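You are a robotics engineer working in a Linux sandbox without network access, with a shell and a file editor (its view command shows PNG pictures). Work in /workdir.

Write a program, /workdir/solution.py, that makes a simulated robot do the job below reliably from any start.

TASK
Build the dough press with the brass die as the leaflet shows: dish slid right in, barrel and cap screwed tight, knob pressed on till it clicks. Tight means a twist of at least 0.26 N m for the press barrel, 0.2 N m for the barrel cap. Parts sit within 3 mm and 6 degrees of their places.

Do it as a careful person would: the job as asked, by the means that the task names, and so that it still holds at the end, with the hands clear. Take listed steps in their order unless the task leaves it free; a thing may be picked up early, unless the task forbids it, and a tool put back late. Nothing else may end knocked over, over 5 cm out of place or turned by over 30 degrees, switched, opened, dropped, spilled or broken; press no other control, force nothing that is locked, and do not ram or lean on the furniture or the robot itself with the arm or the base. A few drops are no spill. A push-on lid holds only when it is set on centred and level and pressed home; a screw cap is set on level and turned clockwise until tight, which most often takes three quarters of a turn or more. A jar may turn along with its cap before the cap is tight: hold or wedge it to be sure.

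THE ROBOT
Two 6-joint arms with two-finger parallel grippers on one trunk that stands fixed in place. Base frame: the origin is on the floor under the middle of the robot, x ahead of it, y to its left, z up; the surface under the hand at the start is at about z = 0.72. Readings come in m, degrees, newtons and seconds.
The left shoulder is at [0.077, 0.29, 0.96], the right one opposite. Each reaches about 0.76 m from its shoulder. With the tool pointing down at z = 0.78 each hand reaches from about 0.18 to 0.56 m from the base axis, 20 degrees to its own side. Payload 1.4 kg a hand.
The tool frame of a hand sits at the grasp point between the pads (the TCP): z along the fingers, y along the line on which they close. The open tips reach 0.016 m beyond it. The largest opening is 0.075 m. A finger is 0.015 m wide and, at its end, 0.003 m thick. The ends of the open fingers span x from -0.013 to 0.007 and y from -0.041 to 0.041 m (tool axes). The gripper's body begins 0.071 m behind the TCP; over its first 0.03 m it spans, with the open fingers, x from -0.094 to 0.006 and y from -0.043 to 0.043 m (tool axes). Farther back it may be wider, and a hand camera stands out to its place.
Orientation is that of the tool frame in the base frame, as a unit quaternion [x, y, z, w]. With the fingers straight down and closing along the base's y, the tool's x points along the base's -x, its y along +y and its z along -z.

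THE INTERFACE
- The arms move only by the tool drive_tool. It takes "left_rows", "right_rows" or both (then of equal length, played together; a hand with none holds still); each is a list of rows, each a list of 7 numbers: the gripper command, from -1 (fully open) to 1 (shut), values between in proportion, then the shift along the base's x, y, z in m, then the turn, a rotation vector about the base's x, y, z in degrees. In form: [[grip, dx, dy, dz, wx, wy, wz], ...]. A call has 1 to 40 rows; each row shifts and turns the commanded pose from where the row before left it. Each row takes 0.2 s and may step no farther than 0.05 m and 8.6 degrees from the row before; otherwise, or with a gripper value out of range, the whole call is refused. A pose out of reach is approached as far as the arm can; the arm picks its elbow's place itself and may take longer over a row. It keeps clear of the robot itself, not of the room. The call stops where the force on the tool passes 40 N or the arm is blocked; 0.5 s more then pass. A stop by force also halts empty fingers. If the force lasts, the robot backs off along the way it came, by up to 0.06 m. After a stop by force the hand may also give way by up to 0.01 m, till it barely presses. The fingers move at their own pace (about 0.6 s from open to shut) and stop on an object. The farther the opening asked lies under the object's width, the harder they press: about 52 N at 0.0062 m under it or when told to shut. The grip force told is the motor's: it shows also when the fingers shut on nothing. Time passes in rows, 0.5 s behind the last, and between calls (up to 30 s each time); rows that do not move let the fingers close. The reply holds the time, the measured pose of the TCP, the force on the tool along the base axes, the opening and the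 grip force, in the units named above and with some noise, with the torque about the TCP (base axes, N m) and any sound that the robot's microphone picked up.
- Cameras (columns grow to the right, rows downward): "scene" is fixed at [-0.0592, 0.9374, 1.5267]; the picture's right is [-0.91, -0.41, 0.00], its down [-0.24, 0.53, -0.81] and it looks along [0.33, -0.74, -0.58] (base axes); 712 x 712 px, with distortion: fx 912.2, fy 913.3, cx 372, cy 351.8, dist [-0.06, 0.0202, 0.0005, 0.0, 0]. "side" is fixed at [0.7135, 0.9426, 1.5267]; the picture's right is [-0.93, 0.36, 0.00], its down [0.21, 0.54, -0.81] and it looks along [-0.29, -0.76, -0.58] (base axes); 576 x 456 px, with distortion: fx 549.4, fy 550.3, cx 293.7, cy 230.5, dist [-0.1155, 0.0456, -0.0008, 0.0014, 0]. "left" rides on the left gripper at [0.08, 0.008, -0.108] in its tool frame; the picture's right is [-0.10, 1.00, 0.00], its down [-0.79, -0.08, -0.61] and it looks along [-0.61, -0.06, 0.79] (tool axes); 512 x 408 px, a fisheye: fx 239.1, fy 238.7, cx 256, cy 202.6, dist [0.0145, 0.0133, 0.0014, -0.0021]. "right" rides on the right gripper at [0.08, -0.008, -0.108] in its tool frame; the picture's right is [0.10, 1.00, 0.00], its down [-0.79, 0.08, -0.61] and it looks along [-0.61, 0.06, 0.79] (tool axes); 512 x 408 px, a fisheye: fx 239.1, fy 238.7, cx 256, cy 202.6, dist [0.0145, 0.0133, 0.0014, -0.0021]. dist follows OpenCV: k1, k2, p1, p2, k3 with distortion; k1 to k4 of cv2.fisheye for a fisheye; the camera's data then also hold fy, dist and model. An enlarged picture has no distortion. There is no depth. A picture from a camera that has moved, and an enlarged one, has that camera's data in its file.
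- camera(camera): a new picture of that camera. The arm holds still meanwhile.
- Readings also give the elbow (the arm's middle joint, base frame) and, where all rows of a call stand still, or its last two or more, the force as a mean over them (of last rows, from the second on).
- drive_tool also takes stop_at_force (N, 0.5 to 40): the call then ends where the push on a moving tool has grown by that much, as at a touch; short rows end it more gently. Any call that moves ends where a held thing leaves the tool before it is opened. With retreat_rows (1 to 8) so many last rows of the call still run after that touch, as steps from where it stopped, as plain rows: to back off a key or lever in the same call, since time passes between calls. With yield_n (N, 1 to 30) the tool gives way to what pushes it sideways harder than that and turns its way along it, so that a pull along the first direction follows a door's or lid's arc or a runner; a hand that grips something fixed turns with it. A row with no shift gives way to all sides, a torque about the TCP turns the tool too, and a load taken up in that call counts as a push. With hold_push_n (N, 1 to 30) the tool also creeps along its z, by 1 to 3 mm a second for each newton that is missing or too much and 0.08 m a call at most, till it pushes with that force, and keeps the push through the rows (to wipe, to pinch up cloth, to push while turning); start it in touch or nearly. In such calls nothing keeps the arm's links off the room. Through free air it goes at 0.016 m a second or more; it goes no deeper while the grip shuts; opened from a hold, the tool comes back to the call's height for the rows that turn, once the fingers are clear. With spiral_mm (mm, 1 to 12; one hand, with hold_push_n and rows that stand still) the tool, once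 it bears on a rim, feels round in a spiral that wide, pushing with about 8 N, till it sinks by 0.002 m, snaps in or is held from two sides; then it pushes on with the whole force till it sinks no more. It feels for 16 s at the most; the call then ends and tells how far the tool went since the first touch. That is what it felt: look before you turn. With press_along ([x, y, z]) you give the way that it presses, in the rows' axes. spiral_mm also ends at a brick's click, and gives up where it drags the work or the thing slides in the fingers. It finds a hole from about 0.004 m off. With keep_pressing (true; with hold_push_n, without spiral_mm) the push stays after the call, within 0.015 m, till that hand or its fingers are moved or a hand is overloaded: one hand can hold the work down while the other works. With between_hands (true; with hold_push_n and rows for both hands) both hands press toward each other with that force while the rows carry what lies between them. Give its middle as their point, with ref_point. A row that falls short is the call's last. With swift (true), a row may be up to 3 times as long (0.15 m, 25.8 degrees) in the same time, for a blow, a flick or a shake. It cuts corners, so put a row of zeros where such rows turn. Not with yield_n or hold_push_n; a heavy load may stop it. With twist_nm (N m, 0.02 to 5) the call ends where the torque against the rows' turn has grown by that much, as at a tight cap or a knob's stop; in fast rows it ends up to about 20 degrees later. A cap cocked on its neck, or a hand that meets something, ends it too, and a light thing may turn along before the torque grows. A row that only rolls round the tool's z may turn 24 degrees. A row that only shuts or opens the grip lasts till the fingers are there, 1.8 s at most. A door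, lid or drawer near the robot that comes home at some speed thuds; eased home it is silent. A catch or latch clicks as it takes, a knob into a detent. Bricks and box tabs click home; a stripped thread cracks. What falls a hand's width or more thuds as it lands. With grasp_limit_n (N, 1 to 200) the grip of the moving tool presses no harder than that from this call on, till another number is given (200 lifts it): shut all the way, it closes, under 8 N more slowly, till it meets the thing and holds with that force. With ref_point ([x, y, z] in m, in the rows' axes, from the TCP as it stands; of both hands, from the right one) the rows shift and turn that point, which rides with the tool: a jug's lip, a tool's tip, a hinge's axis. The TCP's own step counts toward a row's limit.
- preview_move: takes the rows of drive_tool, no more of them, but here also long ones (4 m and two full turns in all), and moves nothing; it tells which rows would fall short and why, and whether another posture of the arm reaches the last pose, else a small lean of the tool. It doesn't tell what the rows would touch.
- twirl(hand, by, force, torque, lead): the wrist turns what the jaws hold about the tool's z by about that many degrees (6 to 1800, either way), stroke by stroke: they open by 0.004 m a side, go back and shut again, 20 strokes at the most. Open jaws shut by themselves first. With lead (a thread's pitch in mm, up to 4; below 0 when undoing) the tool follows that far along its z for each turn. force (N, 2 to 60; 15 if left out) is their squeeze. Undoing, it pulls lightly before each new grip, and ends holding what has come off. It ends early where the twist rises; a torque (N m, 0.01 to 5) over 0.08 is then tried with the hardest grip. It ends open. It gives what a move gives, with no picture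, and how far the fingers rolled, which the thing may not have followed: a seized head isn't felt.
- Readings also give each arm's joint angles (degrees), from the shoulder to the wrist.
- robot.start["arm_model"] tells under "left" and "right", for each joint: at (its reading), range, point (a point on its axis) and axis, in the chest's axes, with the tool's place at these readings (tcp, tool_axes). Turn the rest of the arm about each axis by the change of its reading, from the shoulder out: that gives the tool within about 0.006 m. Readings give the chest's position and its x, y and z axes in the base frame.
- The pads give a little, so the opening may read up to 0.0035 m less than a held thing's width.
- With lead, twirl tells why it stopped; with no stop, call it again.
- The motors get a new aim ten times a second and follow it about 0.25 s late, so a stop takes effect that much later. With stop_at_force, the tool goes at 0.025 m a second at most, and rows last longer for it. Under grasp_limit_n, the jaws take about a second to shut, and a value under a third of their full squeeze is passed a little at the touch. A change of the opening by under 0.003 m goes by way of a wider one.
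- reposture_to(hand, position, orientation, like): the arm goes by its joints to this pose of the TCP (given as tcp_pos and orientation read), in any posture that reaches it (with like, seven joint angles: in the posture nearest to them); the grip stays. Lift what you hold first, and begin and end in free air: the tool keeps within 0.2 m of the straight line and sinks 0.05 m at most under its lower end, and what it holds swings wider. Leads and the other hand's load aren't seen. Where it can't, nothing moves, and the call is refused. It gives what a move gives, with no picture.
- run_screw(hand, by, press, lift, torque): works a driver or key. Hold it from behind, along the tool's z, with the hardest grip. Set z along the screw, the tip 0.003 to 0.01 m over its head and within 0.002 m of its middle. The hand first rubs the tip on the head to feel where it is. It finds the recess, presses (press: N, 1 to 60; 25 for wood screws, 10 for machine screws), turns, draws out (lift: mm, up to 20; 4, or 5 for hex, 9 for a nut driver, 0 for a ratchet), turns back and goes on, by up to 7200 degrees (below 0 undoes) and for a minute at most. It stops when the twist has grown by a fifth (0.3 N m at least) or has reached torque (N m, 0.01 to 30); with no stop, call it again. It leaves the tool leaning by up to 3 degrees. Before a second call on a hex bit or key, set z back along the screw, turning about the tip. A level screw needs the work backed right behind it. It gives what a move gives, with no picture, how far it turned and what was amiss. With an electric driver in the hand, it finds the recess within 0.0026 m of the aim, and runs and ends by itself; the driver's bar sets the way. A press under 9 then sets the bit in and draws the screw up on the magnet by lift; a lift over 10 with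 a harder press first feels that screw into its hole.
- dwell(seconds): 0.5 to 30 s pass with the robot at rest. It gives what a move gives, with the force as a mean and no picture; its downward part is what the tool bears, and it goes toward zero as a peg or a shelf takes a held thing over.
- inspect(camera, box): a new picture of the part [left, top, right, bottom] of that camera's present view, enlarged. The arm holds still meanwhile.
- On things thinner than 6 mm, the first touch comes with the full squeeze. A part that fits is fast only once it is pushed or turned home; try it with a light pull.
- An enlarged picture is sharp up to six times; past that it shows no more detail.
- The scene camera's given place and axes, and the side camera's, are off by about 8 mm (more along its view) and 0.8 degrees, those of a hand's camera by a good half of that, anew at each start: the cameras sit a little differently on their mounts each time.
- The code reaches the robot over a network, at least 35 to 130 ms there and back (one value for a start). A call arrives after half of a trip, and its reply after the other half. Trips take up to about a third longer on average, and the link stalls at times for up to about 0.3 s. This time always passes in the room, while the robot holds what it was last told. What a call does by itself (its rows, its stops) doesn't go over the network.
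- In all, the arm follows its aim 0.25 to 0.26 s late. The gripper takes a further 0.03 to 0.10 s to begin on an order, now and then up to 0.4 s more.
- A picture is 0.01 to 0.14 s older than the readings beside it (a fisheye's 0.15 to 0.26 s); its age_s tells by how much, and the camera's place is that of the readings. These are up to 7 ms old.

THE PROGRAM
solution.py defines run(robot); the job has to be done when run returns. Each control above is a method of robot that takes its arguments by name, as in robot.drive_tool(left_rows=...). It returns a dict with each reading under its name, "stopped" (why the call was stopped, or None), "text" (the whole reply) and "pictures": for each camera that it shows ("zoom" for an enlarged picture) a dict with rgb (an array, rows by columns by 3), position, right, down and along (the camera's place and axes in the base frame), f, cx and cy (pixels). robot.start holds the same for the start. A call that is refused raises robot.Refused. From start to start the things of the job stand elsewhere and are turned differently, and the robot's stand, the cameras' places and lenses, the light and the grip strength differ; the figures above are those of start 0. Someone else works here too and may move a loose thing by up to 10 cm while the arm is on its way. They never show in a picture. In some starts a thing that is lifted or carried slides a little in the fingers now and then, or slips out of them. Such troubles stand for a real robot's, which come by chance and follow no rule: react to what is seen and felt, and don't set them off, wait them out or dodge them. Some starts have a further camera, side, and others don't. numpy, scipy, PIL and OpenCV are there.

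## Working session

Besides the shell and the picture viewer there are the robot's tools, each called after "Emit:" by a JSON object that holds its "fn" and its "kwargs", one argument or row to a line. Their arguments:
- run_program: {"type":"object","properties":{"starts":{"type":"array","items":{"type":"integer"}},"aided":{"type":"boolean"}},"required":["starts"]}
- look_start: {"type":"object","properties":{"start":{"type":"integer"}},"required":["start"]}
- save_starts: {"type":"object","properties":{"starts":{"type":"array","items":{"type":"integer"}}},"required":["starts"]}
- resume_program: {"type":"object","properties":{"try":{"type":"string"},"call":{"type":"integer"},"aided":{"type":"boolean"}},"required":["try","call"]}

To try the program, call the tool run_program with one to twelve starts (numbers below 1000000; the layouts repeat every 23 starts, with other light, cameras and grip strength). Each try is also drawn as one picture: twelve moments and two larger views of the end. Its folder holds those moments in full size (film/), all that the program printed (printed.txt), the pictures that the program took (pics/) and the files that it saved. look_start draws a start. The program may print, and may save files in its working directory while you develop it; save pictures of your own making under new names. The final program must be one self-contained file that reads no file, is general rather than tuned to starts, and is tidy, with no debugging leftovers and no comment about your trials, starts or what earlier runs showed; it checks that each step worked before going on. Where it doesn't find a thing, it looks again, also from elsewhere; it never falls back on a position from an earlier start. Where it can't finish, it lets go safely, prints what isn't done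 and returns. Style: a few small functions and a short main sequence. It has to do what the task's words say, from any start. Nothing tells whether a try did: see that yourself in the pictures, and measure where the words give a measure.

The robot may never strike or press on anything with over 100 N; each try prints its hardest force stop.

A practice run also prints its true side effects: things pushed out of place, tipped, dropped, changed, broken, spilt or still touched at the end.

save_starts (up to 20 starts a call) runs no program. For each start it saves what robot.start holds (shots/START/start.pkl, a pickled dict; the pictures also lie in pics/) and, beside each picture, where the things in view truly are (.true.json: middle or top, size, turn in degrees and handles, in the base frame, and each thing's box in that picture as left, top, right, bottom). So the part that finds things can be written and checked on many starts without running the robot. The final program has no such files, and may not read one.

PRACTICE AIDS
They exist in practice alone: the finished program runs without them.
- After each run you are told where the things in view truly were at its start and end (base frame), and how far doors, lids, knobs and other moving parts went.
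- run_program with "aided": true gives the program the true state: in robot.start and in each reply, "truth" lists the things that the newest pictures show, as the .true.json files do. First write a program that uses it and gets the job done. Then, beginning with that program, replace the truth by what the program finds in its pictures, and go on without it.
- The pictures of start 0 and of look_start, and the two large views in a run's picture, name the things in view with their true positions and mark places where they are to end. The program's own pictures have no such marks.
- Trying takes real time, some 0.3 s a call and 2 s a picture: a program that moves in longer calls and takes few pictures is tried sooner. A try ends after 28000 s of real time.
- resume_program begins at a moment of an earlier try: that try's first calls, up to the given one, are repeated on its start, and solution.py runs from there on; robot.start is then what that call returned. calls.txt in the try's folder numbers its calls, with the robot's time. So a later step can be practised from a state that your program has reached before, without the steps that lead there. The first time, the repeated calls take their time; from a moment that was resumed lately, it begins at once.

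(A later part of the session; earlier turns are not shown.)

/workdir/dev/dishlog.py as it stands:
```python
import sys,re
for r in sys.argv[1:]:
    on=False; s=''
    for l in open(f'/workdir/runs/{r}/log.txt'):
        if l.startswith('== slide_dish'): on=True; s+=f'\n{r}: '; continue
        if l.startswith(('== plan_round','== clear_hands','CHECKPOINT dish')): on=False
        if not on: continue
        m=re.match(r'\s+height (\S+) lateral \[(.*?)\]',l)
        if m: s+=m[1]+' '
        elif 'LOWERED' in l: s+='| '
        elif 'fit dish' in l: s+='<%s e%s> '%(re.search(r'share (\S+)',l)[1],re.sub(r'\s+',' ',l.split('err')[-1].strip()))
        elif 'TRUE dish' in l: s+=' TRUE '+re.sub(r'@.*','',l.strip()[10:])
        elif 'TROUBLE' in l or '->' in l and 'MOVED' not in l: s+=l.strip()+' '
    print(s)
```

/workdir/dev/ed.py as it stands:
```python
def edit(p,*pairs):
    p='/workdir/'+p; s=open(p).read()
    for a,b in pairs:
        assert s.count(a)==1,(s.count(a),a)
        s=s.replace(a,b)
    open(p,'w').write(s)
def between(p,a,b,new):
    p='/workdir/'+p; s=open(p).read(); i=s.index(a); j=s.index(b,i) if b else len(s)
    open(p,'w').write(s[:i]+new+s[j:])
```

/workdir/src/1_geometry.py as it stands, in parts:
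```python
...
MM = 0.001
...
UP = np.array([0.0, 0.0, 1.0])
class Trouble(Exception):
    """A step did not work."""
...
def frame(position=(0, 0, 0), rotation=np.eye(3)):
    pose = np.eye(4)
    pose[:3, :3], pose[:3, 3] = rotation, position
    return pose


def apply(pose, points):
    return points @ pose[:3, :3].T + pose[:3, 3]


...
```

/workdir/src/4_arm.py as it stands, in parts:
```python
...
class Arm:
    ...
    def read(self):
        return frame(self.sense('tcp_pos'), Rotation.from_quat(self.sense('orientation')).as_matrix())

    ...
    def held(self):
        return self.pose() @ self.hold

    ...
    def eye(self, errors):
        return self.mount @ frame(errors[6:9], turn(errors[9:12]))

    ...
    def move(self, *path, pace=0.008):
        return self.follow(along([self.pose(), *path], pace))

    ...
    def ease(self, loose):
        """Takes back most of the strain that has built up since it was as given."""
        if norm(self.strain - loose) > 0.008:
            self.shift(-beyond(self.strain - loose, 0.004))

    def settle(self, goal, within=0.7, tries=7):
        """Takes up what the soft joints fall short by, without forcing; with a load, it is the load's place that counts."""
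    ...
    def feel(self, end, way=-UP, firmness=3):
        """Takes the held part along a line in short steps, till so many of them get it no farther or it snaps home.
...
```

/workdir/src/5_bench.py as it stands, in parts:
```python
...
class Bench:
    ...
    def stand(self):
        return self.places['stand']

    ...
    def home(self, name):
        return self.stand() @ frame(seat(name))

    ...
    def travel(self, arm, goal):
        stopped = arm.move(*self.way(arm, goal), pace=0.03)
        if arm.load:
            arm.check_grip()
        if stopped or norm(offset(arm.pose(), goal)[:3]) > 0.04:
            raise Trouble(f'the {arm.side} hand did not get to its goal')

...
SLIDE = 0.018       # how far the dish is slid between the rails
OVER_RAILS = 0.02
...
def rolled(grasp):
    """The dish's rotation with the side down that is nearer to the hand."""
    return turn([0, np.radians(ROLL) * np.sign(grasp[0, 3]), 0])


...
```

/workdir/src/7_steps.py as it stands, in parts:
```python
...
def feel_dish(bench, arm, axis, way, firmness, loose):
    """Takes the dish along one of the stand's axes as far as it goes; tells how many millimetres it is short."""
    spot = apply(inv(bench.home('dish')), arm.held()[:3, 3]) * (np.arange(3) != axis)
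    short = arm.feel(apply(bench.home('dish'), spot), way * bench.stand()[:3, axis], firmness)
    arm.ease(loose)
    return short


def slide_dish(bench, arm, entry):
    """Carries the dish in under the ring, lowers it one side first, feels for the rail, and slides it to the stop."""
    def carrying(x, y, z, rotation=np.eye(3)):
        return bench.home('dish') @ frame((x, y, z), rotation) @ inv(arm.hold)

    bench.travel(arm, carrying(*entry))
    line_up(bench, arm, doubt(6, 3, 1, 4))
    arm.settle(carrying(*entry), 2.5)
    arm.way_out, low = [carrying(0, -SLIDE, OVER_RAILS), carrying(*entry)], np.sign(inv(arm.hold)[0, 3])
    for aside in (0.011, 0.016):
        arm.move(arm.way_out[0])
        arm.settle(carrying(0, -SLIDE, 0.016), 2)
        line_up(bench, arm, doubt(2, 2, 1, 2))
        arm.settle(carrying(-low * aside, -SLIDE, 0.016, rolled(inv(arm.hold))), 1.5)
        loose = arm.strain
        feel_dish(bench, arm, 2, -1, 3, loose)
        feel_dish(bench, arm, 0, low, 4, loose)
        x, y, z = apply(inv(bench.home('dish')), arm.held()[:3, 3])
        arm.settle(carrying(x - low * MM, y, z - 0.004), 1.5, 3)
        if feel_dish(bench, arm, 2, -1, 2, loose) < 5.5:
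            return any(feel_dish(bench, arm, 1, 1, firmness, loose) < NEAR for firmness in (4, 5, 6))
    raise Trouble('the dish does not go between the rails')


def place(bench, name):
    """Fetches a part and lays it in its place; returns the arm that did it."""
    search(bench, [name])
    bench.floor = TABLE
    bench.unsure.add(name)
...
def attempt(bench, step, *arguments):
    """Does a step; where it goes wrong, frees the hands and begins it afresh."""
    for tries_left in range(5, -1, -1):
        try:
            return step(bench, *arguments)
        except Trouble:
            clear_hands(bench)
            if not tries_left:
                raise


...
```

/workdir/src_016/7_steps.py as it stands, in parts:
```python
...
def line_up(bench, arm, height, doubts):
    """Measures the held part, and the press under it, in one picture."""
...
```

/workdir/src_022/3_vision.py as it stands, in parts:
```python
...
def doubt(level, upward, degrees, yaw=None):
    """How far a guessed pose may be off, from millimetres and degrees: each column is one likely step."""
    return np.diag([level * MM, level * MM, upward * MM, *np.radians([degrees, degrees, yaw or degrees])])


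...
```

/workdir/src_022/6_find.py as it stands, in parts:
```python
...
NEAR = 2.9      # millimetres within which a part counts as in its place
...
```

```bash
cd /workdir && cat > /tmp/e4.py <<'E'
exec(open('/workdir/dev/ed.py').read())
edit('src/7_steps.py',('''            return any(feel_dish(bench, arm, 1, 1, firmness, loose) < NEAR for firmness in (4, 5, 6))
    raise Trouble('the dish does not go between the rails')
''','''            break
    else:
        raise Trouble('the dish does not go between the rails')
    for firmness in (4, 5, 6):
        if feel_dish(bench, arm, 1, 1, firmness, loose) < NEAR:
            break
'''),('range(5, -1, -1)','range(7, -1, -1)'))
E
python3 /tmp/e4.py; python3 dev/dishlog.py $(cd runs; ls -d 023_start[56]*) | grep . | cut -c1-420;  python3 dev/sq.py 023_start63 "plan_dish" 16 | cut -c1-260
```

```text
023_start50: <0.83 e[ 1.6 -2.4 3.9]> <0.76 e[-2.7 1.5 3.1]> 13.5 11.0 6.9 6.7 6.5 6.9 7.0 | 4.6 0.4 -0.4 -0.5 -1.1 -1.2 0.2 | 2.2 1.9 1.7 2.0 | 13.1 10.4 6.7 3.3 1.2 0.8 0.8 0.5 0.4 1.3 |  TRUE [0.546, -0.029, 0.742] yaw 90.0 tilt 2 [0.732, 0.753] <0.81 e[-1.6 -0.2 2.4]> -> 1.4 
023_start51: <0.85 e[ 1.7 -1.6 4.3]> <0.82 e[-0.4 0.8 3.2]> 15.8 14.6 10.1 7.4 6.9 7.0 7.0 7.1 | 8.6 5.3 2.0 -1.3 -1.7 -1.9 -2.2 -2.5 -1.5 | 4.1 3.5 2.9 3.4 2.8 | 9.7 5.6 1.4 0.1 0.2 0.3 0.1 0.8 |  TRUE [0.475, -0.098, 0.742] yaw -91.0 tilt 1 [0.732, 0.752] <0.70 e[0.5 1.1 1.3]> -> 1.1 
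023_start53: <0.84 e[ 2.1 -1. 6.8]> <0.90 e[-0.3 -2.9 3.9]> 13.7 9.6 7.1 7.0 6.8 6.7 7.1 | 6.3 1.2 1.2 0.8 0.7 0.4 1.7 | 2.9 2.7 2.2 2.7 | 15.5 13.8 11.3 7.4 3.3 -0.1 -0.9 -1.0 -0.7 -0.7 -0.6 |  TRUE [0.446, -0.029, 0.741] yaw 90.0 tilt 1 [0.732, 0.751] <0.79 e[ 1.7 -1. -0.5]> -> 2.5 
023_start54: <0.93 e[-1.3 -0.3 2.9]> <0.93 e[-0. -2.8 3.8]> 15.8 13.9 11.2 8.5 7.0 7.3 7.9 7.0 | 7.2 3.2 -0.5 -2.7 -2.9 -3.3 -3.7 -3.6 -3.6 | 7.9 8.0 7.8 7.8 | 10.3 7.2 2.8 -1.1 -1.6 -1.5 -1.8 -2.1 -1.1 |  TRUE [0.473, 0.082, 0.743] yaw -89.0 tilt 2 [0.732, 0.753] <0.79 e[ 2.8 -0.2 -0.3]> -> 1.3 
023_start56: <0.81 e[-1.8 -0.6 4.5]> <0.93 e[-1. -0.8 4.1]> 14.7 9.9 7.5 6.9 6.5 6.2 7.0 | 4.9 1.1 1.0 0.5 0.4 0.2 1.2 | 2.7 2.4 2.0 2.3 | 16.0 13.2 9.6 6.1 2.9 -0.5 -0.8 -1.1 -1.3 -1.2 -0.5 |  TRUE [0.48, 0.065, 0.741] yaw 95.0 tilt 1 [0.732, 0.751] <0.82 e[ 2.7 -0.9 0.6]> -> 1.7 
023_start57: <0.83 e[-3.3 4.6 0.4]> <0.80 e[-1.2 0.7 3.7]> 11.9 10.8 6.3 5.5 5.6 5.8 5.7 | 3.1 -1.1 -1.2 -1.3 -1.6 -1.6 -1.0 | 2.5 2.6 1.8 2.1 | 18.0 13.3 8.5 4.2 1.1 0.3 0.1 -0.1 -0.1 1.5 |  TRUE [0.57, 0.022, 0.741] yaw -94.0 tilt 1 [0.732, 0.751] <0.88 e[ 0.6 -2.9 0.4]> -> 0.6 
023_start58: <0.87 e[-3.6 -0.9 2.4]> <0.88 e[-2.7 0.5 4. ]> 17.1 11.5 7.9 6.7 6.5 5.9 5.7 6.0 | 8.5 8.3 4.8 2.6 -1.7 -1.8 -1.9 -2.4 -2.6 -1.4 | 3.2 2.6 1.1 0.9 0.9 1.2 | 13.8 12.7 7.5 3.1 0.4 -1.0 -1.3 -1.4 -1.3 -1.0 |  TRUE [0.328, 0.047, 0.741] yaw -83.0 tilt 0 [0.732, 0.75] <0.78 e[-0.3 -0.2 0.4]> -> 1.5 
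023_start61: <0.86 e[-0.8 -0.1 2.5]> <0.73 e[ 1.7 -3.1 3.1]> 14.9 11.9 8.5 6.5 6.3 6.1 5.7 6.1 | 4.8 3.1 -1.2 -1.7 -1.8 -1.9 -2.1 -1.5 | 2.3 1.7 1.5 1.9 | 16.1 12.5 10.7 4.9 1.6 0.7 0.6 0.7 0.7 1.3 |  TRUE [0.505, 0.037, 0.742] yaw 98.0 tilt 1 [0.732, 0.752] <0.90 e[ 0.1 0.3 -0.9]> -> -0.3 
023_start63: <0.83 e[-1.5 -1.5 2. ]> <0.60 e[0.4 0.3 5.2]> <0.80 e[ 6.4 2.1 -5.4]> 13.6 13.1 12.5 9.4 5.8 1.2 -0.4 -0.9 -1.5 -1.7 -1.4 | 6.6 2.4 1.3 0.7 -0.5 -1.0 -1.4 -1.7 -2.0 -1.6 | 6.3 1.9 -0.4 -3.4 -4.7 -5.1 -5.6 -5.1 | 17.0 15.5 15.3 14.7 12.8 7.3 4.5 3.1 2.9 2.4 2.5 2.4 2.6 |  TRUE [0.39, -0.008, 0.746] yaw -78.0 tilt 3 [0.733, 0.759] <0.65 e[-0.6 0.4 -2. ]> -> inf TROUBLE the dish does not lie in its place 
== plan_dish; cost dish 9.6; -> ('right', array([-36., -28., 28]), 'lean 15', (-0.08, -0.01, 0.02))
== take dish <34 dish .83 e[-3.9 -5.9 -1.6]> <35 dish .73 e[-4.8 -4.9 0]>
== slide_dish (-0.08, -0.01, 0.02); cost goal 9.4 <36 dish .83 e[-1.5 -1.5 2]> <36 press .85 m[-2.1 0 .7]> <37 dish .60 e[0.4 .3 5.2]> <38 dish .80 e[6.4 2.1 -5.4]> <38 press .72 m[0.4 .7 1.3]>
SLID dish [-3 0 11 0 -9 0]; L-1.7; L-2.0; L-5.6; L2.4 |sta [376,-11,762] y103 t0 |dis [390,-8,746] y-78 t3
== over_seat dish <39 dish .65 e[-0.6 .4 -2]> <39 press .65 m[-1.5 -0.4 .5]>; -> inf
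TROUBLE the dish does not lie in its place
== clear_hands
== over_seat dish <40 dish .80 e[1.3 .3 -0.8]> <40 press .73 m[1.4 1.3 -0.7]>; -> 0.3
CHECKPOINT dish call 134
== plan_round die; cost die 2.7; -> ['left', 'lean 20 yaw -77', 32]
== take die <41 die .89 e[1.9 -1.9 -3.9]> <42 die .92 e[2.7 -2.1 -4.4]>
== put_on <43 die .93 e[1.5 -2.4 -1.4]> <43 press .83 m[2 -2.1 -1.9]> <44 die .94 e[-0.8 -0.6 .5]> <44 press .87 m[-0.3 -0.2 0]>; L-0.2 |sta [376,-11,762] y103 t0 |die [372,-13,808] y-145 t0
== over_seat die <45 die .78 e[-0.9 1.5 1.1]> <45 press .79 m[0.7 .6 0]>; -> 0.7
CHECKPOINT die call 169
== plan_round gasket; cost gasket 2.2; -> ['left', 'lean 20 yaw 4', -48]
== take gasket <46 gasket .88 e[1.6 2.3 -2.4]> <47 gasket .87 e[1.6 1.4 -3.1]>
```

```bash
cd /workdir && python3 dev/sq.py 023_start54 "slide_dish" 46 -v | tail -36 | sed 's/ gap.*\(h[-0-9]\)/ \1/; s/ gap.*//' | cut -c1-150; python3 dev/sq.py 023_start47 "slide_dish" 50 -v | tail -29 | sed 's/ gap.*\(h[-0-9]\)/ \1/; s/ gap.*//' | cut -c1-150
```

```text
pic 37 press 0.74 moved [0.3 -0.4 0.8 0.2 0.2 -0.6]
#71 r n3 p [398,59,758] F [1.4,0.8,-1.5] T [-0.04,0.12,0.0]
#72 r n3 p [401,60,762] F [0.9,0.2,-2.8] T [-0.05,0.1,0.0]
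#73 r n3 p [402,61,763] F [0.6,1.6,-1.6] T [-0.03,0.08,0.02]
#74 r n3 p [403,62,763] F [0.2,0.1,-0.5] T [-0.07,0.1,0.0] h15.8[1.6 0.9 0] s [5 4 5]
#75 r n3 p [403,62,761] F [0.8,0.9,-1.1] T [-0.05,0.06,0.01] h13.9[1.6 0.6 0] s [5 4 3]
#76 r n3 p [402,61,758] F [-0.2,-0.1,-1.3] T [-0.06,0.09,0.0] h11.2[0.5 0.4 0] s [5 3 2]
#77 r n3 p [401,61,755] F [0.7,0.0,-0.9] T [-0.06,0.06,0.02] h8.5[0.2 0.3 0] s [5 3 1]
#78 r n3 p [402,62,753] F [-0.8,-0.4,0.8] T [-0.07,0.09,-0.02] h7.0[0.9 0.9 0] s [4 3 -1]
#79 r n3 p [403,63,753] F [-1.3,-0.1,2.1] T [-0.14,0.05,0.01] h7.3[2.3 1.7 0] s [2 1 -5]
#80 r n3 p [403,63,753] F [1.9,1.2,3.8] T [-0.21,0.02,-0.01] h7.9[2.3 2.2 0] s [1 0 -9]
#81 r n4 p [403,62,753] F [-2.4,-0.6,0.5] T [-0.07,0.09,0.01] h7.0[2.2 1.2 0] s [4 3 -1]; L7.9
#82 r n3 p [403,62,755] F [-1.3,-0.8,-1.1] T [-0.04,0.06,0.0]
#83 r n3 p [403,60,754] F [1.2,0.4,-0.9] T [-0.08,0.08,-0.02] h7.2[1.6 0.1 -1.3] s [5 2 5]
#84 r n3 p [402,57,754] F [0.4,2.3,-1.2] T [-0.07,0.07,-0.03] h3.2[0.6 0 -1.3] s [5 2 6]
#85 r n3 p [401,53,754] F [1.5,1.3,-1.4] T [-0.01,0.05,-0.04] h-0.5[-0.6 0 -1.5] s [6 2 7]
#86 r n3 p [400,50,755] F [4.0,3.5,-2.7] T [-0.04,0.07,0.0] h-2.7[-1.3 -0.1 -0.3] s [7 0 7]
#87 r n3 p [400,50,755] F [0.4,2.5,-1.4] T [-0.07,0.11,-0.01] h-2.9[-1.1 0 0] s [7 -3 7]
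#88 r n3 p [400,49,756] F [0.5,2.9,-1.2] T [-0.06,0.11,0.03] h-3.3[-1.2 0 2] s [8 -6 5]
#89 r n3 p [401,48,756] F [0.2,4.4,-1.5] T [0.02,0.11,0.06] h-3.7[-0.7 0 2.5] s [8 -9 3]
#90 r n3 p [402,48,756] F [1.7,3.7,-0.9] T [-0.02,0.08,0.09] h-3.6[0.1 0 2.4] s [8 -13 2]
#91 r n4 p [404,49,759] F [-1.7,-0.3,-0.4] T [0.05,0.1,0.07] h-3.6[3 0.1 4.9] s [5 -3 -1]; L-3.6
#92 r n4 p [405,48,762] F [-1.3,-0.8,-1.6] T [0.0,0.13,-0.02]
#93 r n4 p [405,51,760] F [2.3,0.1,-2.1] T [-0.03,0.13,0.0]
#94 r n3 p [405,52,760] F [-1.0,-1.2,-0.9] T [-0.03,0.07,0.02]
#95 r n3 p [404,53,760] F [-1.2,-2.2,0.5] T [-0.09,0.01,0.0]
#96 r n4 p [405,53,760] F [-0.9,-2.1,-0.6] T [-0.04,0.07,-0.03]
#97 r n3 p [407,53,762] F [-0.6,-1.8,-1.5] T [-0.06,0.11,0.01]
#98 r n3 p [405,53,760] F [0.8,0.4,0.4] T [-0.03,0.09,-0.01] h7.9[4 0.2 0] s [1 4 2]
#99 r n3 p [404,54,760] F [1.0,-0.1,1.4] T [-0.09,0.03,-0.01] h8.0[3.4 0.6 0] s [-1 3 -2]
#100 r n3 p [404,53,759] F [2.3,0.8,2.5] T [-0.13,0.0,0.01] h7.8[3.1 0.5 0] s [-2 3 -6]
#101 r n3 p [405,53,759] F [-0.8,-2.0,1.0] T [-0.02,-0.01,-0.02] h7.8[3.6 0.5 0] s [-1 3 0]; L7.8
#102 r n4 p [406,53,763] F [-1.9,-0.6,-1.0] T [0.0,0.07,-0.02]
#103 r n3 p [409,54,762] F [-1.2,-0.2,-0.2] T [-0.05,0.05,-0.05] h10.3[0 0.9 1.3] s [4 4 3]
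#104 r n3 p [412,55,761] F [-1.4,0.2,-0.9] T [-0.05,0.04,-0.04] h7.2[-0.1 1.6 0.3] s [5 3 3]
#105 r n3 p [416,54,761] F [-1.3,-0.5,-1.7] T [-0.05,0.1,-0.03] h2.8[0 0.3 0.5] s [4 3 2]
#80 r n3 p [586,5,760] F [0.3,-0.2,0.6] T [-0.11,0.07,-0.02] h6.4[1 1.1 0] s [-2 1 -1]
#81 r n3 p [586,6,759] F [-1.2,0.2,0.8] T [-0.12,0.05,-0.02] h6.2[1.1 1.5 0] s [-3 0 -5]
#82 r n3 p [587,6,759] F [1.4,-0.1,2.2] T [-0.13,0.14,-0.03] h6.2[2.1 2.4 0] s [-4 -2 -9]
#83 r n4 p [586,6,760] F [-2.9,-1.2,-0.1] T [-0.03,-0.04,-0.01] h6.7[1.5 2.4 0] s [0 1 0]; L6.2
#84 r n4 p [588,7,766] F [0.9,-0.8,-1.1] T [0.01,-0.08,0.02]
#85 r n3 p [586,5,760] F [2.4,0.9,0.4] T [-0.1,0.06,0.0] h8.9[0.9 -0.1 0.9] s [0 0 4]
#86 r n3 p [585,3,760] F [3.8,1.4,-1.1] T [-0.03,0.0,-0.03] h7.3[0.7 -0.1 1] s [-1 -2 4]
#87 r n3 p [585,1,760] F [2.8,1.8,-1.4] T [-0.04,0.04,-0.09] h4.7[0.1 0 0.8] s [-1 -3 3]
#88 r n3 p [584,1,761] F [3.2,3.0,-0.8] T [-0.01,0.03,-0.11] h4.1[-0.4 0 1.4] s [-1 -7 2]
#89 r n3 p [583,1,761] F [3.1,3.6,-1.8] T [-0.02,0.0,-0.11] h3.5[-1.4 0.2 2.1] s [0 -11 1]
#90 r n3 p [583,0,762] F [2.1,4.2,-0.4] T [-0.02,-0.03,-0.22] h2.8[-1.7 0.2 2.6] s [1 -15 -1]
#91 r n3 p [583,-0,762] F [0.2,4.7,-0.7] T [0.03,-0.15,-0.32] h2.0[-1.5 0.2 2.9] s [1 -18 -3]
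#92 r n3 p [583,-0,762] F [2.3,5.4,-1.1] T [0.07,-0.03,-0.4] h1.4[-1.6 0.2 3.3] s [2 -22 -5]
#93 r n3 p [583,-0,763] F [0.9,7.2,-0.6] T [0.08,-0.06,-0.48] h1.1[-1.6 0.2 3.9] s [2 -25 -6]
#94 r n4 p [583,0,763] F [2.5,5.0,-0.9] T [0.09,-0.12,-0.24] h2.2[-2 0.2 4.5] s [0 -14 -1]; L1.1
#95 r n5 p [583,0,767] F [-0.4,0.2,-1.2] T [0.05,-0.11,-0.02]
#96 r n4 p [587,-4,765] F [-2.6,-0.4,-0.6] T [0.01,-0.1,0.0]
#97 r n3 p [585,2,764] F [8.5,3.0,-0.8] T [-0.03,0.07,0.02]
#98 r n3 p [585,2,764] F [-0.4,-1.0,1.9] T [-0.12,0.04,-0.01]
#99 r n4 p [585,1,766] F [-2.4,-1.9,-1.2] T [-0.04,-0.04,0.03]
#100 r n3 p [586,2,764] F [-0.2,-0.4,-0.3] T [-0.02,-0.08,-0.01] h8.3[1.5 0.7 0] s [1 3 5]
#101 r n3 p [586,2,764] F [1.9,0.9,0.2] T [-0.07,0.04,-0.01] h8.1[1.8 1.1 0] s [-1 2 1]
#102 r n3 p [586,2,764] F [1.8,0.5,1.6] T [-0.14,0.08,0.03] h7.6[1.7 1 0] s [-2 2 -3]
#103 r n3 p [586,2,764] F [0.4,-0.5,0.8] T [-0.05,0.0,0.0] h7.9[1.7 1 0] s [-2 2 3]; L7.6
#104 r n3 p [586,2,768] F [-1.6,-1.1,-0.4] T [0.04,-0.07,0.02]
#105 r n3 p [584,2,765] F [8.9,3.1,-1.6] T [-0.04,0.02,0.03] h18.2[0.1 0.8 1.1] s [-1 2 5]
#106 r n3 p [581,1,764] F [3.1,0.7,-1.1] T [-0.04,0.0,0.03] h15.1[0 -0.4 0.3] s [-2 3 5]
#107 r n3 p [577,2,765] F [2.8,-0.3,-2.3] T [0.04,-0.03,0.03] h11.0[0 -0.3 1.1] s [-2 3 5]
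#108 r n3 p [574,2,764] F [1.4,1.1,-0.2] T [-0.06,-0.01,0.02] h7.7[0 -0.2 0.4] s [-3 3 5]
```

```bash
cd /workdir && cat > /tmp/e5.py <<'E'
exec(open('/workdir/dev/ed.py').read())
between('src/7_steps.py','def feel_dish','def place(','''def slide_dish(bench, arm, entry):
    """Carries the dish in under the ring, lowers it one side first, feels for the rail, and slides it to the stop."""
    def carrying(x, y, z, rotation=np.eye(3)):
        return bench.home('dish') @ frame((x, y, z), rotation) @ inv(arm.hold)

    def spot():
        return apply(inv(bench.home('dish')), arm.held()[:3, 3])

    def feel_home(axis, way, enough):
        end = apply(bench.home('dish'), (spot() - UP * MM) * (np.arange(3) != axis))
        return any(arm.feel(end, way * bench.stand()[:3, axis], firmness) < enough for firmness in (3, 5))

    bench.travel(arm, carrying(*entry))
    line_up(bench, arm, doubt(6, 3, 1, 4))
    arm.settle(carrying(*entry), 2.5)
    arm.way_out, low = [carrying(0, -SLIDE, OVER_RAILS), carrying(*entry)], np.sign(inv(arm.hold)[0, 3])
    for aside in (0.011, 0.016):
        arm.move(arm.way_out[0])
        arm.settle(carrying(0, -SLIDE, 0.016), 2)
        line_up(bench, arm, doubt(2, 2, 1, 2))
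        arm.settle(carrying(-low * aside, -SLIDE, 0.016, rolled(inv(arm.hold))), 1.5)
        feel_home(2, -1, 11)
        loose, level = arm.strain, spot()[2] - 0.005
        feel_home(0, low, 6)
        arm.ease(loose)
        arm.settle(carrying(spot()[0] - low * MM, spot()[1], level), 1.5, 3)
        arm.ease(loose)
        if feel_home(2, -1, 5):
            break
    else:
        raise Trouble('the dish does not go between the rails')
    feel_home(1, 1, 1)


''')
E
python3 /tmp/e5.py; cat > dev/dishonly.py <<'E'
@guarded
def run(robot):
    bench = Bench(robot)
    try:
        attempt(bench, prepare); attempt(bench, fit_part, 'dish')
    except Trouble as t: print('Stopped', t)
E
./build.sh dev/dishonly.py
```

```text
1538 solution.py
```

Emit:
{"fn": "run_program", "kwargs": {
  "starts": [47,70,93,28,54,63,86,72],
  "aided": true
}}

```text
start 47: the program ran to its end; ended at 188 s after 123 calls; force stops 0; side effects: none; picture: runs/024_start47/film.png
truly, at the start (base frame, m): press stand middle [0.489, 0.026, 0.762], turned 85.0 degrees; catch dish middle [0.495, -0.3, 0.729], turned -77.0 degrees; stick die middle [0.432, 0.138, 0.726], turned -20.0 degrees; press gasket middle [0.508, 0.229, 0.734], turned -96.0 degrees; press plunger middle [0.42, -0.09, 0.787], turned -95.0 degrees; press barrel middle [0.527, 0.142, 0.774], turned -97.0 degrees; barrel cap middle [0.445, -0.176, 0.728], turned -77.0 degrees; palm knob middle [0.687, 0.228, 0.732], turned 150.0 degrees; noodle die middle [0.44, 0.295, 0.726], turned -90.0 degrees; blue tray left inner wall middle [0.52, -0.438, 0.721], turned to 0.0 degrees (shut 90.0, open 0.0); gasket rest middle [0.508, 0.229, 0.726], turned -96.0 degrees
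truly, at the end (base frame, m): press stand middle [0.489, 0.026, 0.762], turned 85.0 degrees; catch dish middle [0.505, 0.024, 0.741], turned 84.0 degrees; stick die middle [0.432, 0.138, 0.726], turned -20.0 degrees; press gasket middle [0.508, 0.229, 0.734], turned -96.0 degrees; press plunger middle [0.42, -0.09, 0.787], turned -95.0 degrees; press barrel middle [0.527, 0.142, 0.774], turned -97.0 degrees; barrel cap middle [0.445, -0.176, 0.728], turned -77.0 degrees; palm knob middle [0.687, 0.228, 0.732], turned 150.0 degrees; leaflet middle [0.755, -0.087, 0.853], turned -78.0 degrees; gasket rest middle [0.508, 0.229, 0.726], turned -96.0 degrees; noodle die middle [0.44, 0.295, 0.726], turned -90.0 degrees; side plate middle [0.815, -0.15, 1.06], turned 90.0 degrees; egg middle [0.807, -0.153, 1.076], turned 17.0 degrees; blue tray left inner wall middle [0.52, -0.438, 0.721], turned to 0.0 degrees (shut 90.0, open 0.0)
truly, parts that move: blue tray left inner wall turns from 90 (shut) to 0 (open) degrees: 0 at the start, 0 to 0 on the way, 0 at the end; blue tray left front ear turns from 90 (shut) to 0 (open) degrees: 0 at the start, 0 to 0 on the way, 0 at the end; blue tray left wall top turns from 90 (shut) to 0 (open) degrees: 0 at the start, 0 to 0 on the way, 0 at the end; blue tray left outer wall turns from 90 (shut) to 0 (open) degrees: 0 at the start, 0 to 0 on the way, 0 at the end; blue tray front wall turns from 90 (shut) to 0 (open) degrees: 0 at the start, 0 to 0 on the way, 0 at the end; blue tray left back ear turns from 90 (shut) to 0 (open) degrees: 0 at the start, 0 to 0 on the way, 0 at the end

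start 70: the program ran to its end; ended at 170 s after 112 calls; force stops 0; side effects: none; picture: runs/024_start70/film.png
truly, at the start (base frame, m): press stand middle [0.489, 0.026, 0.762], turned 85.0 degrees; catch dish middle [0.495, -0.3, 0.729], turned -77.0 degrees; stick die middle [0.432, 0.138, 0.726], turned -20.0 degrees; press gasket middle [0.508, 0.229, 0.734], turned -96.0 degrees; press plunger middle [0.42, -0.09, 0.787], turned -95.0 degrees; press barrel middle [0.527, 0.142, 0.774], turned -97.0 degrees; barrel cap middle [0.445, -0.176, 0.728], turned -77.0 degrees; palm knob middle [0.687, 0.228, 0.732], turned 150.0 degrees; noodle die middle [0.44, 0.295, 0.726], turned -90.0 degrees; gasket rest middle [0.508, 0.229, 0.726], turned -96.0 degrees
truly, at the end (base frame, m): press stand middle [0.489, 0.026, 0.762], turned 85.0 degrees; catch dish middle [0.503, 0.024, 0.741], turned 85.0 degrees; stick die middle [0.432, 0.138, 0.726], turned -20.0 degrees; press gasket middle [0.508, 0.229, 0.734], turned -96.0 degrees; press plunger middle [0.42, -0.09, 0.787], turned -95.0 degrees; press barrel middle [0.527, 0.142, 0.774], turned -97.0 degrees; barrel cap middle [0.445, -0.176, 0.728], turned -77.0 degrees; palm knob middle [0.687, 0.228, 0.732], turned 150.0 degrees; leaflet middle [0.755, -0.087, 0.853], turned -78.0 degrees; gasket rest middle [0.508, 0.229, 0.726], turned -96.0 degrees; noodle die middle [0.44, 0.295, 0.726], turned -90.0 degrees; side plate middle [0.815, -0.15, 1.06], turned 90.0 degrees; egg middle [0.807, -0.153, 1.076], turned 17.0 degrees; blue tray left inner wall middle [0.52, -0.438, 0.721], turned to 0.0 degrees (shut 90.0, open 0.0); blue tray left wall top middle [0.52, -0.465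, 0.721], turned to 0.0 degrees (shut 90.0, open 0.0)
truly, parts that move: blue tray left front ear turns from 90 (shut) to 0 (open) degrees: 0 at the start, 0 to 0 on the way, 0 at the end; blue tray left inner wall turns from 90 (shut) to 0 (open) degrees: 0 at the start, 0 to 0 on the way, 0 at the end; blue tray left wall top turns from 90 (shut) to 0 (open) degrees: 0 at the start, 0 to 0 on the way, 0 at the end; blue tray left outer wall turns from 90 (shut) to 0 (open) degrees: 0 at the start, 0 to 0 on the way, 0 at the end; blue tray front wall turns from 90 (shut) to 0 (open) degrees: 0 at the start, 0 to 0 on the way, 0 at the end; blue tray left back ear turns from 90 (shut) to 0 (open) degrees: 0 at the start, 0 to 0 on the way, 0 at the end

start 93: the program ran to its end; ended at 174 s after 120 calls; force stops 0; side effects: none; picture: runs/024_start93/film.png
truly, at the start (base frame, m): press stand middle [0.489, 0.026, 0.762], turned 85.0 degrees; catch dish middle [0.495, -0.3, 0.729], turned -77.0 degrees; stick die middle [0.432, 0.138, 0.726], turned -20.0 degrees; press gasket middle [0.508, 0.229, 0.734], turned -96.0 degrees; press plunger middle [0.42, -0.09, 0.787], turned -95.0 degrees; press barrel middle [0.527, 0.142, 0.774], turned -97.0 degrees; barrel cap middle [0.445, -0.176, 0.728], turned -77.0 degrees; palm knob middle [0.687, 0.228, 0.732], turned 150.0 degrees; blue tray left inner wall middle [0.52, -0.438, 0.721], turned to 0.0 degrees (shut 90.0, open 0.0); noodle die middle [0.44, 0.295, 0.726], turned -90.0 degrees; blue tray left front ear middle [0.431, -0.491, 0.721], turned to 0.0 degrees (shut 90.0, open 0.0); blue tray left wall top middle [0.52, -0.465, 0.721], turned to 0.0 degrees (shut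 90.0, open 0.0); blue tray left outer wall middle [0.52, -0.493, 0.721], turned to 0.0 degrees (shut 90.0, open 0.0); leaflet middle [0.755, -0.087, 0.853], turned -78.0 degrees; gasket rest middle [0.508, 0.229, 0.726], turned -96.0 degrees; blue tray left back ear middle [0.609, -0.491, 0.721], turned to 0.0 degrees (shut 90.0, open 0.0)
truly, at the end (base frame, m): press stand middle [0.489, 0.026, 0.762], turned 85.0 degrees; catch dish middle [0.504, 0.025, 0.741], turned 84.0 degrees; stick die middle [0.432, 0.138, 0.726], turned -20.0 degrees; press gasket middle [0.508, 0.229, 0.734], turned -96.0 degrees; press plunger middle [0.42, -0.09, 0.787], turned -95.0 degrees; press barrel middle [0.527, 0.142, 0.774], turned -97.0 degrees; barrel cap middle [0.445, -0.176, 0.728], turned -77.0 degrees; palm knob middle [0.687, 0.228, 0.732], turned 150.0 degrees; leaflet middle [0.755, -0.087, 0.853], turned -78.0 degrees; gasket rest middle [0.508, 0.229, 0.726], turned -96.0 degrees; noodle die middle [0.44, 0.295, 0.726], turned -90.0 degrees; side plate middle [0.815, -0.15, 1.06], turned 90.0 degrees; egg middle [0.807, -0.153, 1.076], turned 17.0 degrees; blue tray left inner wall middle [0.52, -0.438, 0.721], turned to 0.0 degrees (shut 90.0, open 0.0); blue tray left wall top middle [0.52, -0.465, 0.721], turned to 0.0 degrees (shut 90.0, open 0.0)
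truly, parts that move: blue tray left inner wall turns from 90 (shut) to 0 (open) degrees: 0 at the start, 0 to 0 on the way, 0 at the end; blue tray left front ear turns from 90 (shut) to 0 (open) degrees: 0 at the start, 0 to 0 on the way, 0 at the end; blue tray left wall top turns from 90 (shut) to 0 (open) degrees: 0 at the start, 0 to 0 on the way, 0 at the end; blue tray left outer wall turns from 90 (shut) to 0 (open) degrees: 0 at the start, 0 to 0 on the way, 0 at the end; blue tray left back ear turns from 90 (shut) to 0 (open) degrees: 0 at the start, 0 to 0 on the way, 0 at the end; blue tray front wall turns from 90 (shut) to 0 (open) degrees: 0 at the start, 0 to 0 on the way, 0 at the end

start 28: the program ran to its end; ended at 151 s after 105 calls; force stops 0; side effects: none; picture: runs/024_start28/film.png
truly, at the start (base frame, m): press stand middle [0.489, -0.097, 0.762], turned -91.0 degrees; catch dish middle [0.484, -0.36, 0.729], turned -60.0 degrees; stick die middle [0.405, 0.02, 0.726], turned -66.0 degrees; press gasket middle [0.385, 0.12, 0.734], turned -123.0 degrees; press plunger middle [0.516, -0.246, 0.787], turned 171.0 degrees; press barrel middle [0.512, 0.037, 0.774], turned 46.0 degrees; barrel cap middle [0.43, -0.217, 0.728], turned -60.0 degrees; palm knob middle [0.529, 0.213, 0.732], turned 111.0 degrees; gasket rest middle [0.385, 0.12, 0.726], turned -123.0 degrees; noodle die middle [0.39, 0.195, 0.726], turned -90.0 degrees; blue tray left inner wall middle [0.47, -0.538, 0.721], turned to 0.0 degrees (shut 90.0, open 0.0); blue tray left front ear middle [0.381, -0.591, 0.721], turned to 0.0 degrees (shut 90.0, open 0.0)
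truly, at the end (base frame, m): press stand middle [0.489, -0.097, 0.762], turned -91.0 degrees; catch dish middle [0.475, -0.096, 0.741], turned -91.0 degrees; stick die middle [0.405, 0.02, 0.726], turned -66.0 degrees; press gasket middle [0.385, 0.12, 0.734], turned -123.0 degrees; press plunger middle [0.516, -0.246, 0.787], turned 171.0 degrees; press barrel middle [0.512, 0.037, 0.774], turned 46.0 degrees; barrel cap middle [0.43, -0.217, 0.728], turned -60.0 degrees; palm knob middle [0.529, 0.213, 0.732], turned 111.0 degrees; gasket rest middle [0.385, 0.12, 0.726], turned -123.0 degrees; noodle die middle [0.39, 0.195, 0.726], turned -90.0 degrees; leaflet middle [0.727, -0.125, 0.853], turned -86.0 degrees
truly, parts that move: blue tray left inner wall turns from 90 (shut) to 0 (open) degrees: 0 at the start, 0 to 0 on the way, 0 at the end; blue tray left front ear turns from 90 (shut) to 0 (open) degrees: 0 at the start, 0 to 0 on the way, 0 at the end; blue tray left wall top turns from 90 (shut) to 0 (open) degrees: 0 at the start, 0 to 0 on the way, 0 at the end; blue tray left outer wall turns from 90 (shut) to 0 (open) degrees: 0 at the start, 0 to 0 on the way, 0 at the end; blue tray left back ear turns from 90 (shut) to 0 (open) degrees: 0 at the start, 0 to 0 on the way, 0 at the end; blue tray front wall turns from 90 (shut) to 0 (open) degrees: 0 at the start, 0 to 0 on the way, 0 at the end

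start 54: the program ran to its end; ended at 162 s after 113 calls; force stops 0; side effects: none; picture: runs/024_start54/film.png
truly, at the start (base frame, m): press stand middle [0.486, 0.083, 0.762], turned -89.0 degrees; catch dish middle [0.479, -0.241, 0.729], turned -127.0 degrees; stick die middle [0.444, 0.239, 0.726], turned -174.0 degrees; press gasket middle [0.429, 0.307, 0.734], turned -100.0 degrees; press plunger middle [0.515, -0.053, 0.787], turned 18.0 degrees; press barrel middle [0.521, 0.233, 0.774], turned 54.0 degrees; barrel cap middle [0.427, -0.071, 0.728], turned -91.0 degrees; palm knob middle [0.619, 0.305, 0.732], turned 61.0 degrees; noodle die middle [0.44, 0.395, 0.726], turned -90.0 degrees; gasket rest middle [0.429, 0.307, 0.726], turned -100.0 degrees; blue tray left front ear middle [0.431, -0.391, 0.721], turned to 0.0 degrees (shut 90.0, open 0.0); blue tray left inner wall middle [0.52, -0.338, 0.721], turned to 0.0 degrees (shut 90.0, open 0.0); blue tray left wall top middle [0.52, -0.365, 0.721], turned to 0.0 degrees (shut 90.0, open 0.0); blue tray left outer wall middle [0.52, -0.393, 0.721], turned to 0.0 degrees (shut 90.0, open 0.0)
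truly, at the end (base frame, m): press stand middle [0.486, 0.083, 0.762], turned -89.0 degrees; catch dish middle [0.473, 0.084, 0.741], turned -89.0 degrees; stick die middle [0.444, 0.239, 0.726], turned -174.0 degrees; press gasket middle [0.429, 0.307, 0.734], turned -100.0 degrees; press plunger middle [0.515, -0.053, 0.787], turned 18.0 degrees; press barrel middle [0.521, 0.233, 0.774], turned 54.0 degrees; barrel cap middle [0.427, -0.071, 0.728], turned -91.0 degrees; palm knob middle [0.619, 0.305, 0.732], turned 61.0 degrees; gasket rest middle [0.429, 0.307, 0.726], turned -100.0 degrees; noodle die middle [0.44, 0.395, 0.726], turned -90.0 degrees; leaflet middle [0.744, 0.02, 0.853], turned -91.0 degrees; blue tray left inner wall middle [0.52, -0.338, 0.721], turned to 0.0 degrees (shut 90.0, open 0.0); blue tray left wall top middle [0.52, -0.365, 0.721], turned to 0.0 degrees (shut 90.0, open 0.0); blue tray left front ear middle [0.431, -0.391, 0.721], turned to 0.0 degrees (shut 90.0, open 0.0)
truly, parts that move: blue tray left front ear turns from 90 (shut) to 0 (open) degrees: 0 at the start, 0 to 0 on the way, 0 at the end; blue tray left inner wall turns from 90 (shut) to 0 (open) degrees: 0 at the start, 0 to 0 on the way, 0 at the end; blue tray left wall top turns from 90 (shut) to 0 (open) degrees: 0 at the start, 0 to 0 on the way, 0 at the end; blue tray left outer wall turns from 90 (shut) to 0 (open) degrees: 0 at the start, 0 to 0 on the way, 0 at the end; blue tray front wall turns from 90 (shut) to 0 (open) degrees: 0 at the start, 0 to 0 on the way, 0 at the end; blue tray right front ear turns from 90 (shut) to 0 (open) degrees: 0 at the start, 0 to 0 on the way, 0 at the end; blue tray left back ear turns from 90 (shut) to 0 (open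) degrees: 0 at the start, 0 to 0 on the way, 0 at the end

start 63: the program ran to its end; ended at 195 s after 139 calls; force stops 0; side effects: none; picture: runs/024_start63/film.png
truly, at the start (base frame, m): press stand middle [0.376, -0.011, 0.762], turned 103.0 degrees; catch dish middle [0.339, -0.331, 0.729], turned -162.0 degrees; stick die middle [0.281, 0.127, 0.726], turned -177.0 degrees; press gasket middle [0.323, 0.219, 0.734], turned -92.0 degrees; press plunger middle [0.38, -0.179, 0.787], turned 80.0 degrees; press barrel middle [0.387, 0.119, 0.774], turned -84.0 degrees; barrel cap middle [0.299, -0.2, 0.728], turned -166.0 degrees; palm knob middle [0.414, 0.248, 0.732], turned -9.0 degrees; gasket rest middle [0.323, 0.219, 0.726], turned -92.0 degrees; blue tray left inner wall middle [0.37, -0.438, 0.721], turned to 0.0 degrees (shut 90.0, open 0.0); leaflet middle [0.597, -0.051, 0.853], turned -87.0 degrees; noodle die middle [0.29, 0.295, 0.726], turned -90.0 degrees; egg middle [0.657, -0.153, 1.076], turned 17.0 degrees; side plate middle [0.665, -0.15, 1.06], turned 90.0 degrees; blue tray left wall top middle [0.37, -0.465, 0.721], turned to 0.0 degrees (shut 90.0, open 0.0); blue tray left outer wall middle [0.37, -0.493, 0.721], turned to 0.0 degrees (shut 90.0, open 0.0)
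truly, at the end (base frame, m): press stand middle [0.376, -0.011, 0.762], turned 103.0 degrees; catch dish middle [0.39, -0.008, 0.741], turned -78.0 degrees; stick die middle [0.281, 0.127, 0.726], turned -177.0 degrees; press gasket middle [0.323, 0.219, 0.734], turned -92.0 degrees; press plunger middle [0.38, -0.179, 0.787], turned 80.0 degrees; press barrel middle [0.387, 0.119, 0.774], turned -84.0 degrees; barrel cap middle [0.299, -0.2, 0.728], turned -166.0 degrees; palm knob middle [0.414, 0.248, 0.732], turned -9.0 degrees; leaflet middle [0.597, -0.051, 0.853], turned -87.0 degrees; noodle die middle [0.29, 0.295, 0.726], turned -90.0 degrees; gasket rest middle [0.323, 0.219, 0.726], turned -92.0 degrees; blue tray left inner wall middle [0.37, -0.438, 0.721], turned to 0.0 degrees (shut 90.0, open 0.0); side plate middle [0.665, -0.15, 1.06], turned 90.0 degrees; egg middle [0.657, -0.153, 1.076], turned 17.0 degrees; blue tray left wall top middle [0.37, -0.465, 0.721], turned to 0.0 degrees (shut 90.0, open 0.0); blue tray left outer wall middle [0.37, -0.493, 0.721], turned to 0.0 degrees (shut 90.0, open 0.0)
truly, parts that move: blue tray left inner wall turns from 90 (shut) to 0 (open) degrees: 0 at the start, 0 to 0 on the way, 0 at the end; blue tray left wall top turns from 90 (shut) to 0 (open) degrees: 0 at the start, 0 to 0 on the way, 0 at the end; blue tray left outer wall turns from 90 (shut) to 0 (open) degrees: 0 at the start, 0 to 0 on the way, 0 at the end; blue tray left front ear turns from 90 (shut) to 0 (open) degrees: 0 at the start, 0 to 0 on the way, 0 at the end; blue tray left back ear turns from 90 (shut) to 0 (open) degrees: 0 at the start, 0 to 0 on the way, 0 at the end; blue tray front wall turns from 90 (shut) to 0 (open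) degrees: 0 at the start, 0 to 0 on the way, 0 at the end

start 86: the program ran to its end; ended at 192 s after 132 calls; force stops 0; side effects: none; picture: runs/024_start86/film.png
truly, at the start (base frame, m): press stand middle [0.376, -0.011, 0.762], turned 103.0 degrees; catch dish middle [0.339, -0.331, 0.729], turned -162.0 degrees; stick die middle [0.281, 0.127, 0.726], turned -177.0 degrees; press gasket middle [0.323, 0.219, 0.734], turned -92.0 degrees; press plunger middle [0.38, -0.179, 0.787], turned 80.0 degrees; press barrel middle [0.387, 0.119, 0.774], turned -84.0 degrees; barrel cap middle [0.299, -0.2, 0.728], turned -166.0 degrees; palm knob middle [0.414, 0.248, 0.732], turned -9.0 degrees; gasket rest middle [0.323, 0.219, 0.726], turned -92.0 degrees; noodle die middle [0.29, 0.295, 0.726], turned -90.0 degrees; leaflet middle [0.597, -0.051, 0.853], turned -87.0 degrees; egg middle [0.657, -0.153, 1.076], turned 17.0 degrees; side plate middle [0.665, -0.15, 1.06], turned 90.0 degrees; blue tray left inner wall middle [0.37, -0.438, 0.721], turned to 0.0 degrees (shut 90.0, open 0.0); blue tray left wall top middle [0.37, -0.465, 0.721], turned to 0.0 degrees (shut 90.0, open 0.0); blue tray left front ear middle [0.281, -0.491, 0.721], turned to 0.0 degrees (shut 90.0, open 0.0)
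truly, at the end (base frame, m): press stand middle [0.376, -0.011, 0.762], turned 103.0 degrees; catch dish middle [0.39, -0.008, 0.741], turned -78.0 degrees; stick die middle [0.281, 0.127, 0.726], turned -177.0 degrees; press gasket middle [0.323, 0.219, 0.734], turned -92.0 degrees; press plunger middle [0.38, -0.179, 0.787], turned 80.0 degrees; press barrel middle [0.387, 0.119, 0.774], turned -84.0 degrees; barrel cap middle [0.299, -0.2, 0.728], turned -166.0 degrees; palm knob middle [0.414, 0.248, 0.732], turned -9.0 degrees; leaflet middle [0.597, -0.051, 0.853], turned -87.0 degrees; noodle die middle [0.29, 0.295, 0.726], turned -90.0 degrees; gasket rest middle [0.323, 0.219, 0.726], turned -92.0 degrees; side plate middle [0.665, -0.15, 1.06], turned 90.0 degrees; egg middle [0.657, -0.153, 1.076], turned 17.0 degrees; blue tray left inner wall middle [0.37, -0.438, 0.721], turned to 0.0 degrees (shut 90.0, open 0.0); trivet middle [0.68, 0.22, 1.059], turned 90.0 degrees
truly, parts that move: blue tray left inner wall turns from 90 (shut) to 0 (open) degrees: 0 at the start, 0 to 0 on the way, 0 at the end; blue tray left wall top turns from 90 (shut) to 0 (open) degrees: 0 at the start, 0 to 0 on the way, 0 at the end; blue tray left front ear turns from 90 (shut) to 0 (open) degrees: 0 at the start, 0 to 0 on the way, 0 at the end; blue tray left outer wall turns from 90 (shut) to 0 (open) degrees: 0 at the start, 0 to 0 on the way, 0 at the end; blue tray left back ear turns from 90 (shut) to 0 (open) degrees: 0 at the start, 0 to 0 on the way, 0 at the end; blue tray front wall turns from 90 (shut) to 0 (open) degrees: 0 at the start, 0 to 0 on the way, 0 at the end

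start 72: the program ran to its end; ended at 162 s after 117 calls; force stops 0; side effects: none; picture: runs/024_start72/film.png
truly, at the start (base frame, m): press stand middle [0.457, 0.019, 0.762], turned 4.0 degrees; catch dish middle [0.376, -0.319, 0.729], turned -55.0 degrees; stick die middle [0.325, 0.117, 0.726], turned 149.0 degrees; press gasket middle [0.327, 0.21, 0.734], turned -56.0 degrees; press plunger middle [0.338, 0.024, 0.787], turned 117.0 degrees; press barrel middle [0.491, 0.171, 0.774], turned 72.0 degrees; barrel cap middle [0.395, -0.127, 0.728], turned 7.0 degrees; palm knob middle [0.448, 0.277, 0.732], turned 71.0 degrees; gasket rest middle [0.327, 0.21, 0.726], turned -56.0 degrees; noodle die middle [0.34, 0.295, 0.726], turned -90.0 degrees; leaflet middle [0.671, -0.06, 0.853], turned -84.0 degrees; blue tray left inner wall middle [0.42, -0.438, 0.721], turned to 0.0 degrees (shut 90.0, open 0.0); egg middle [0.707, -0.152, 1.076], turned 17.0 degrees; side plate middle [0.715, -0.15, 1.06], turned 90.0 degrees; blue tray left wall top middle [0.42, -0.465, 0.721], turned to 0.0 degrees (shut 90.0, open 0.0); blue tray left front ear middle [0.331, -0.491, 0.721], turned to 0.0 degrees (shut 90.0, open 0.0)
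truly, at the end (base frame, m): press stand middle [0.457, 0.019, 0.762], turned 4.0 degrees; catch dish middle [0.458, 0.006, 0.741], turned 4.0 degrees; stick die middle [0.325, 0.117, 0.726], turned 149.0 degrees; press gasket middle [0.327, 0.21, 0.734], turned -56.0 degrees; press plunger middle [0.338, 0.024, 0.787], turned 117.0 degrees; press barrel middle [0.491, 0.171, 0.774], turned 72.0 degrees; barrel cap middle [0.395, -0.127, 0.728], turned 7.0 degrees; palm knob middle [0.448, 0.277, 0.732], turned 71.0 degrees; leaflet middle [0.671, -0.06, 0.853], turned -84.0 degrees; noodle die middle [0.34, 0.295, 0.726], turned -90.0 degrees; gasket rest middle [0.327, 0.21, 0.726], turned -56.0 degrees; blue tray left inner wall middle [0.42, -0.438, 0.721], turned to 0.0 degrees (shut 90.0, open 0.0); side plate middle [0.715, -0.15, 1.06], turned 90.0 degrees; egg middle [0.707, -0.152, 1.076], turned 17.0 degrees; blue tray left wall top middle [0.42, -0.465, 0.721], turned to 0.0 degrees (shut 90.0, open 0.0); blue tray left outer wall middle [0.42, -0.492, 0.721], turned to 0.0 degrees (shut 90.0, open 0.0)
truly, parts that move: blue tray left inner wall turns from 90 (shut) to 0 (open) degrees: 0 at the start, 0 to 0 on the way, 0 at the end; blue tray left wall top turns from 90 (shut) to 0 (open) degrees: 0 at the start, 0 to 0 on the way, 0 at the end; blue tray left front ear turns from 90 (shut) to 0 (open) degrees: 0 at the start, 0 to 0 on the way, 0 at the end; blue tray left outer wall turns from 90 (shut) to 0 (open) degrees: 0 at the start, 0 to 0 on the way, 0 at the end; blue tray front wall turns from 90 (shut) to 0 (open) degrees: 0 at the start, 0 to 0 on the way, 0 at the end; blue tray left back ear turns from 90 (shut) to 0 (open) degrees: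 0 at the start, 0 to 0 on the way, 0 at the end
```

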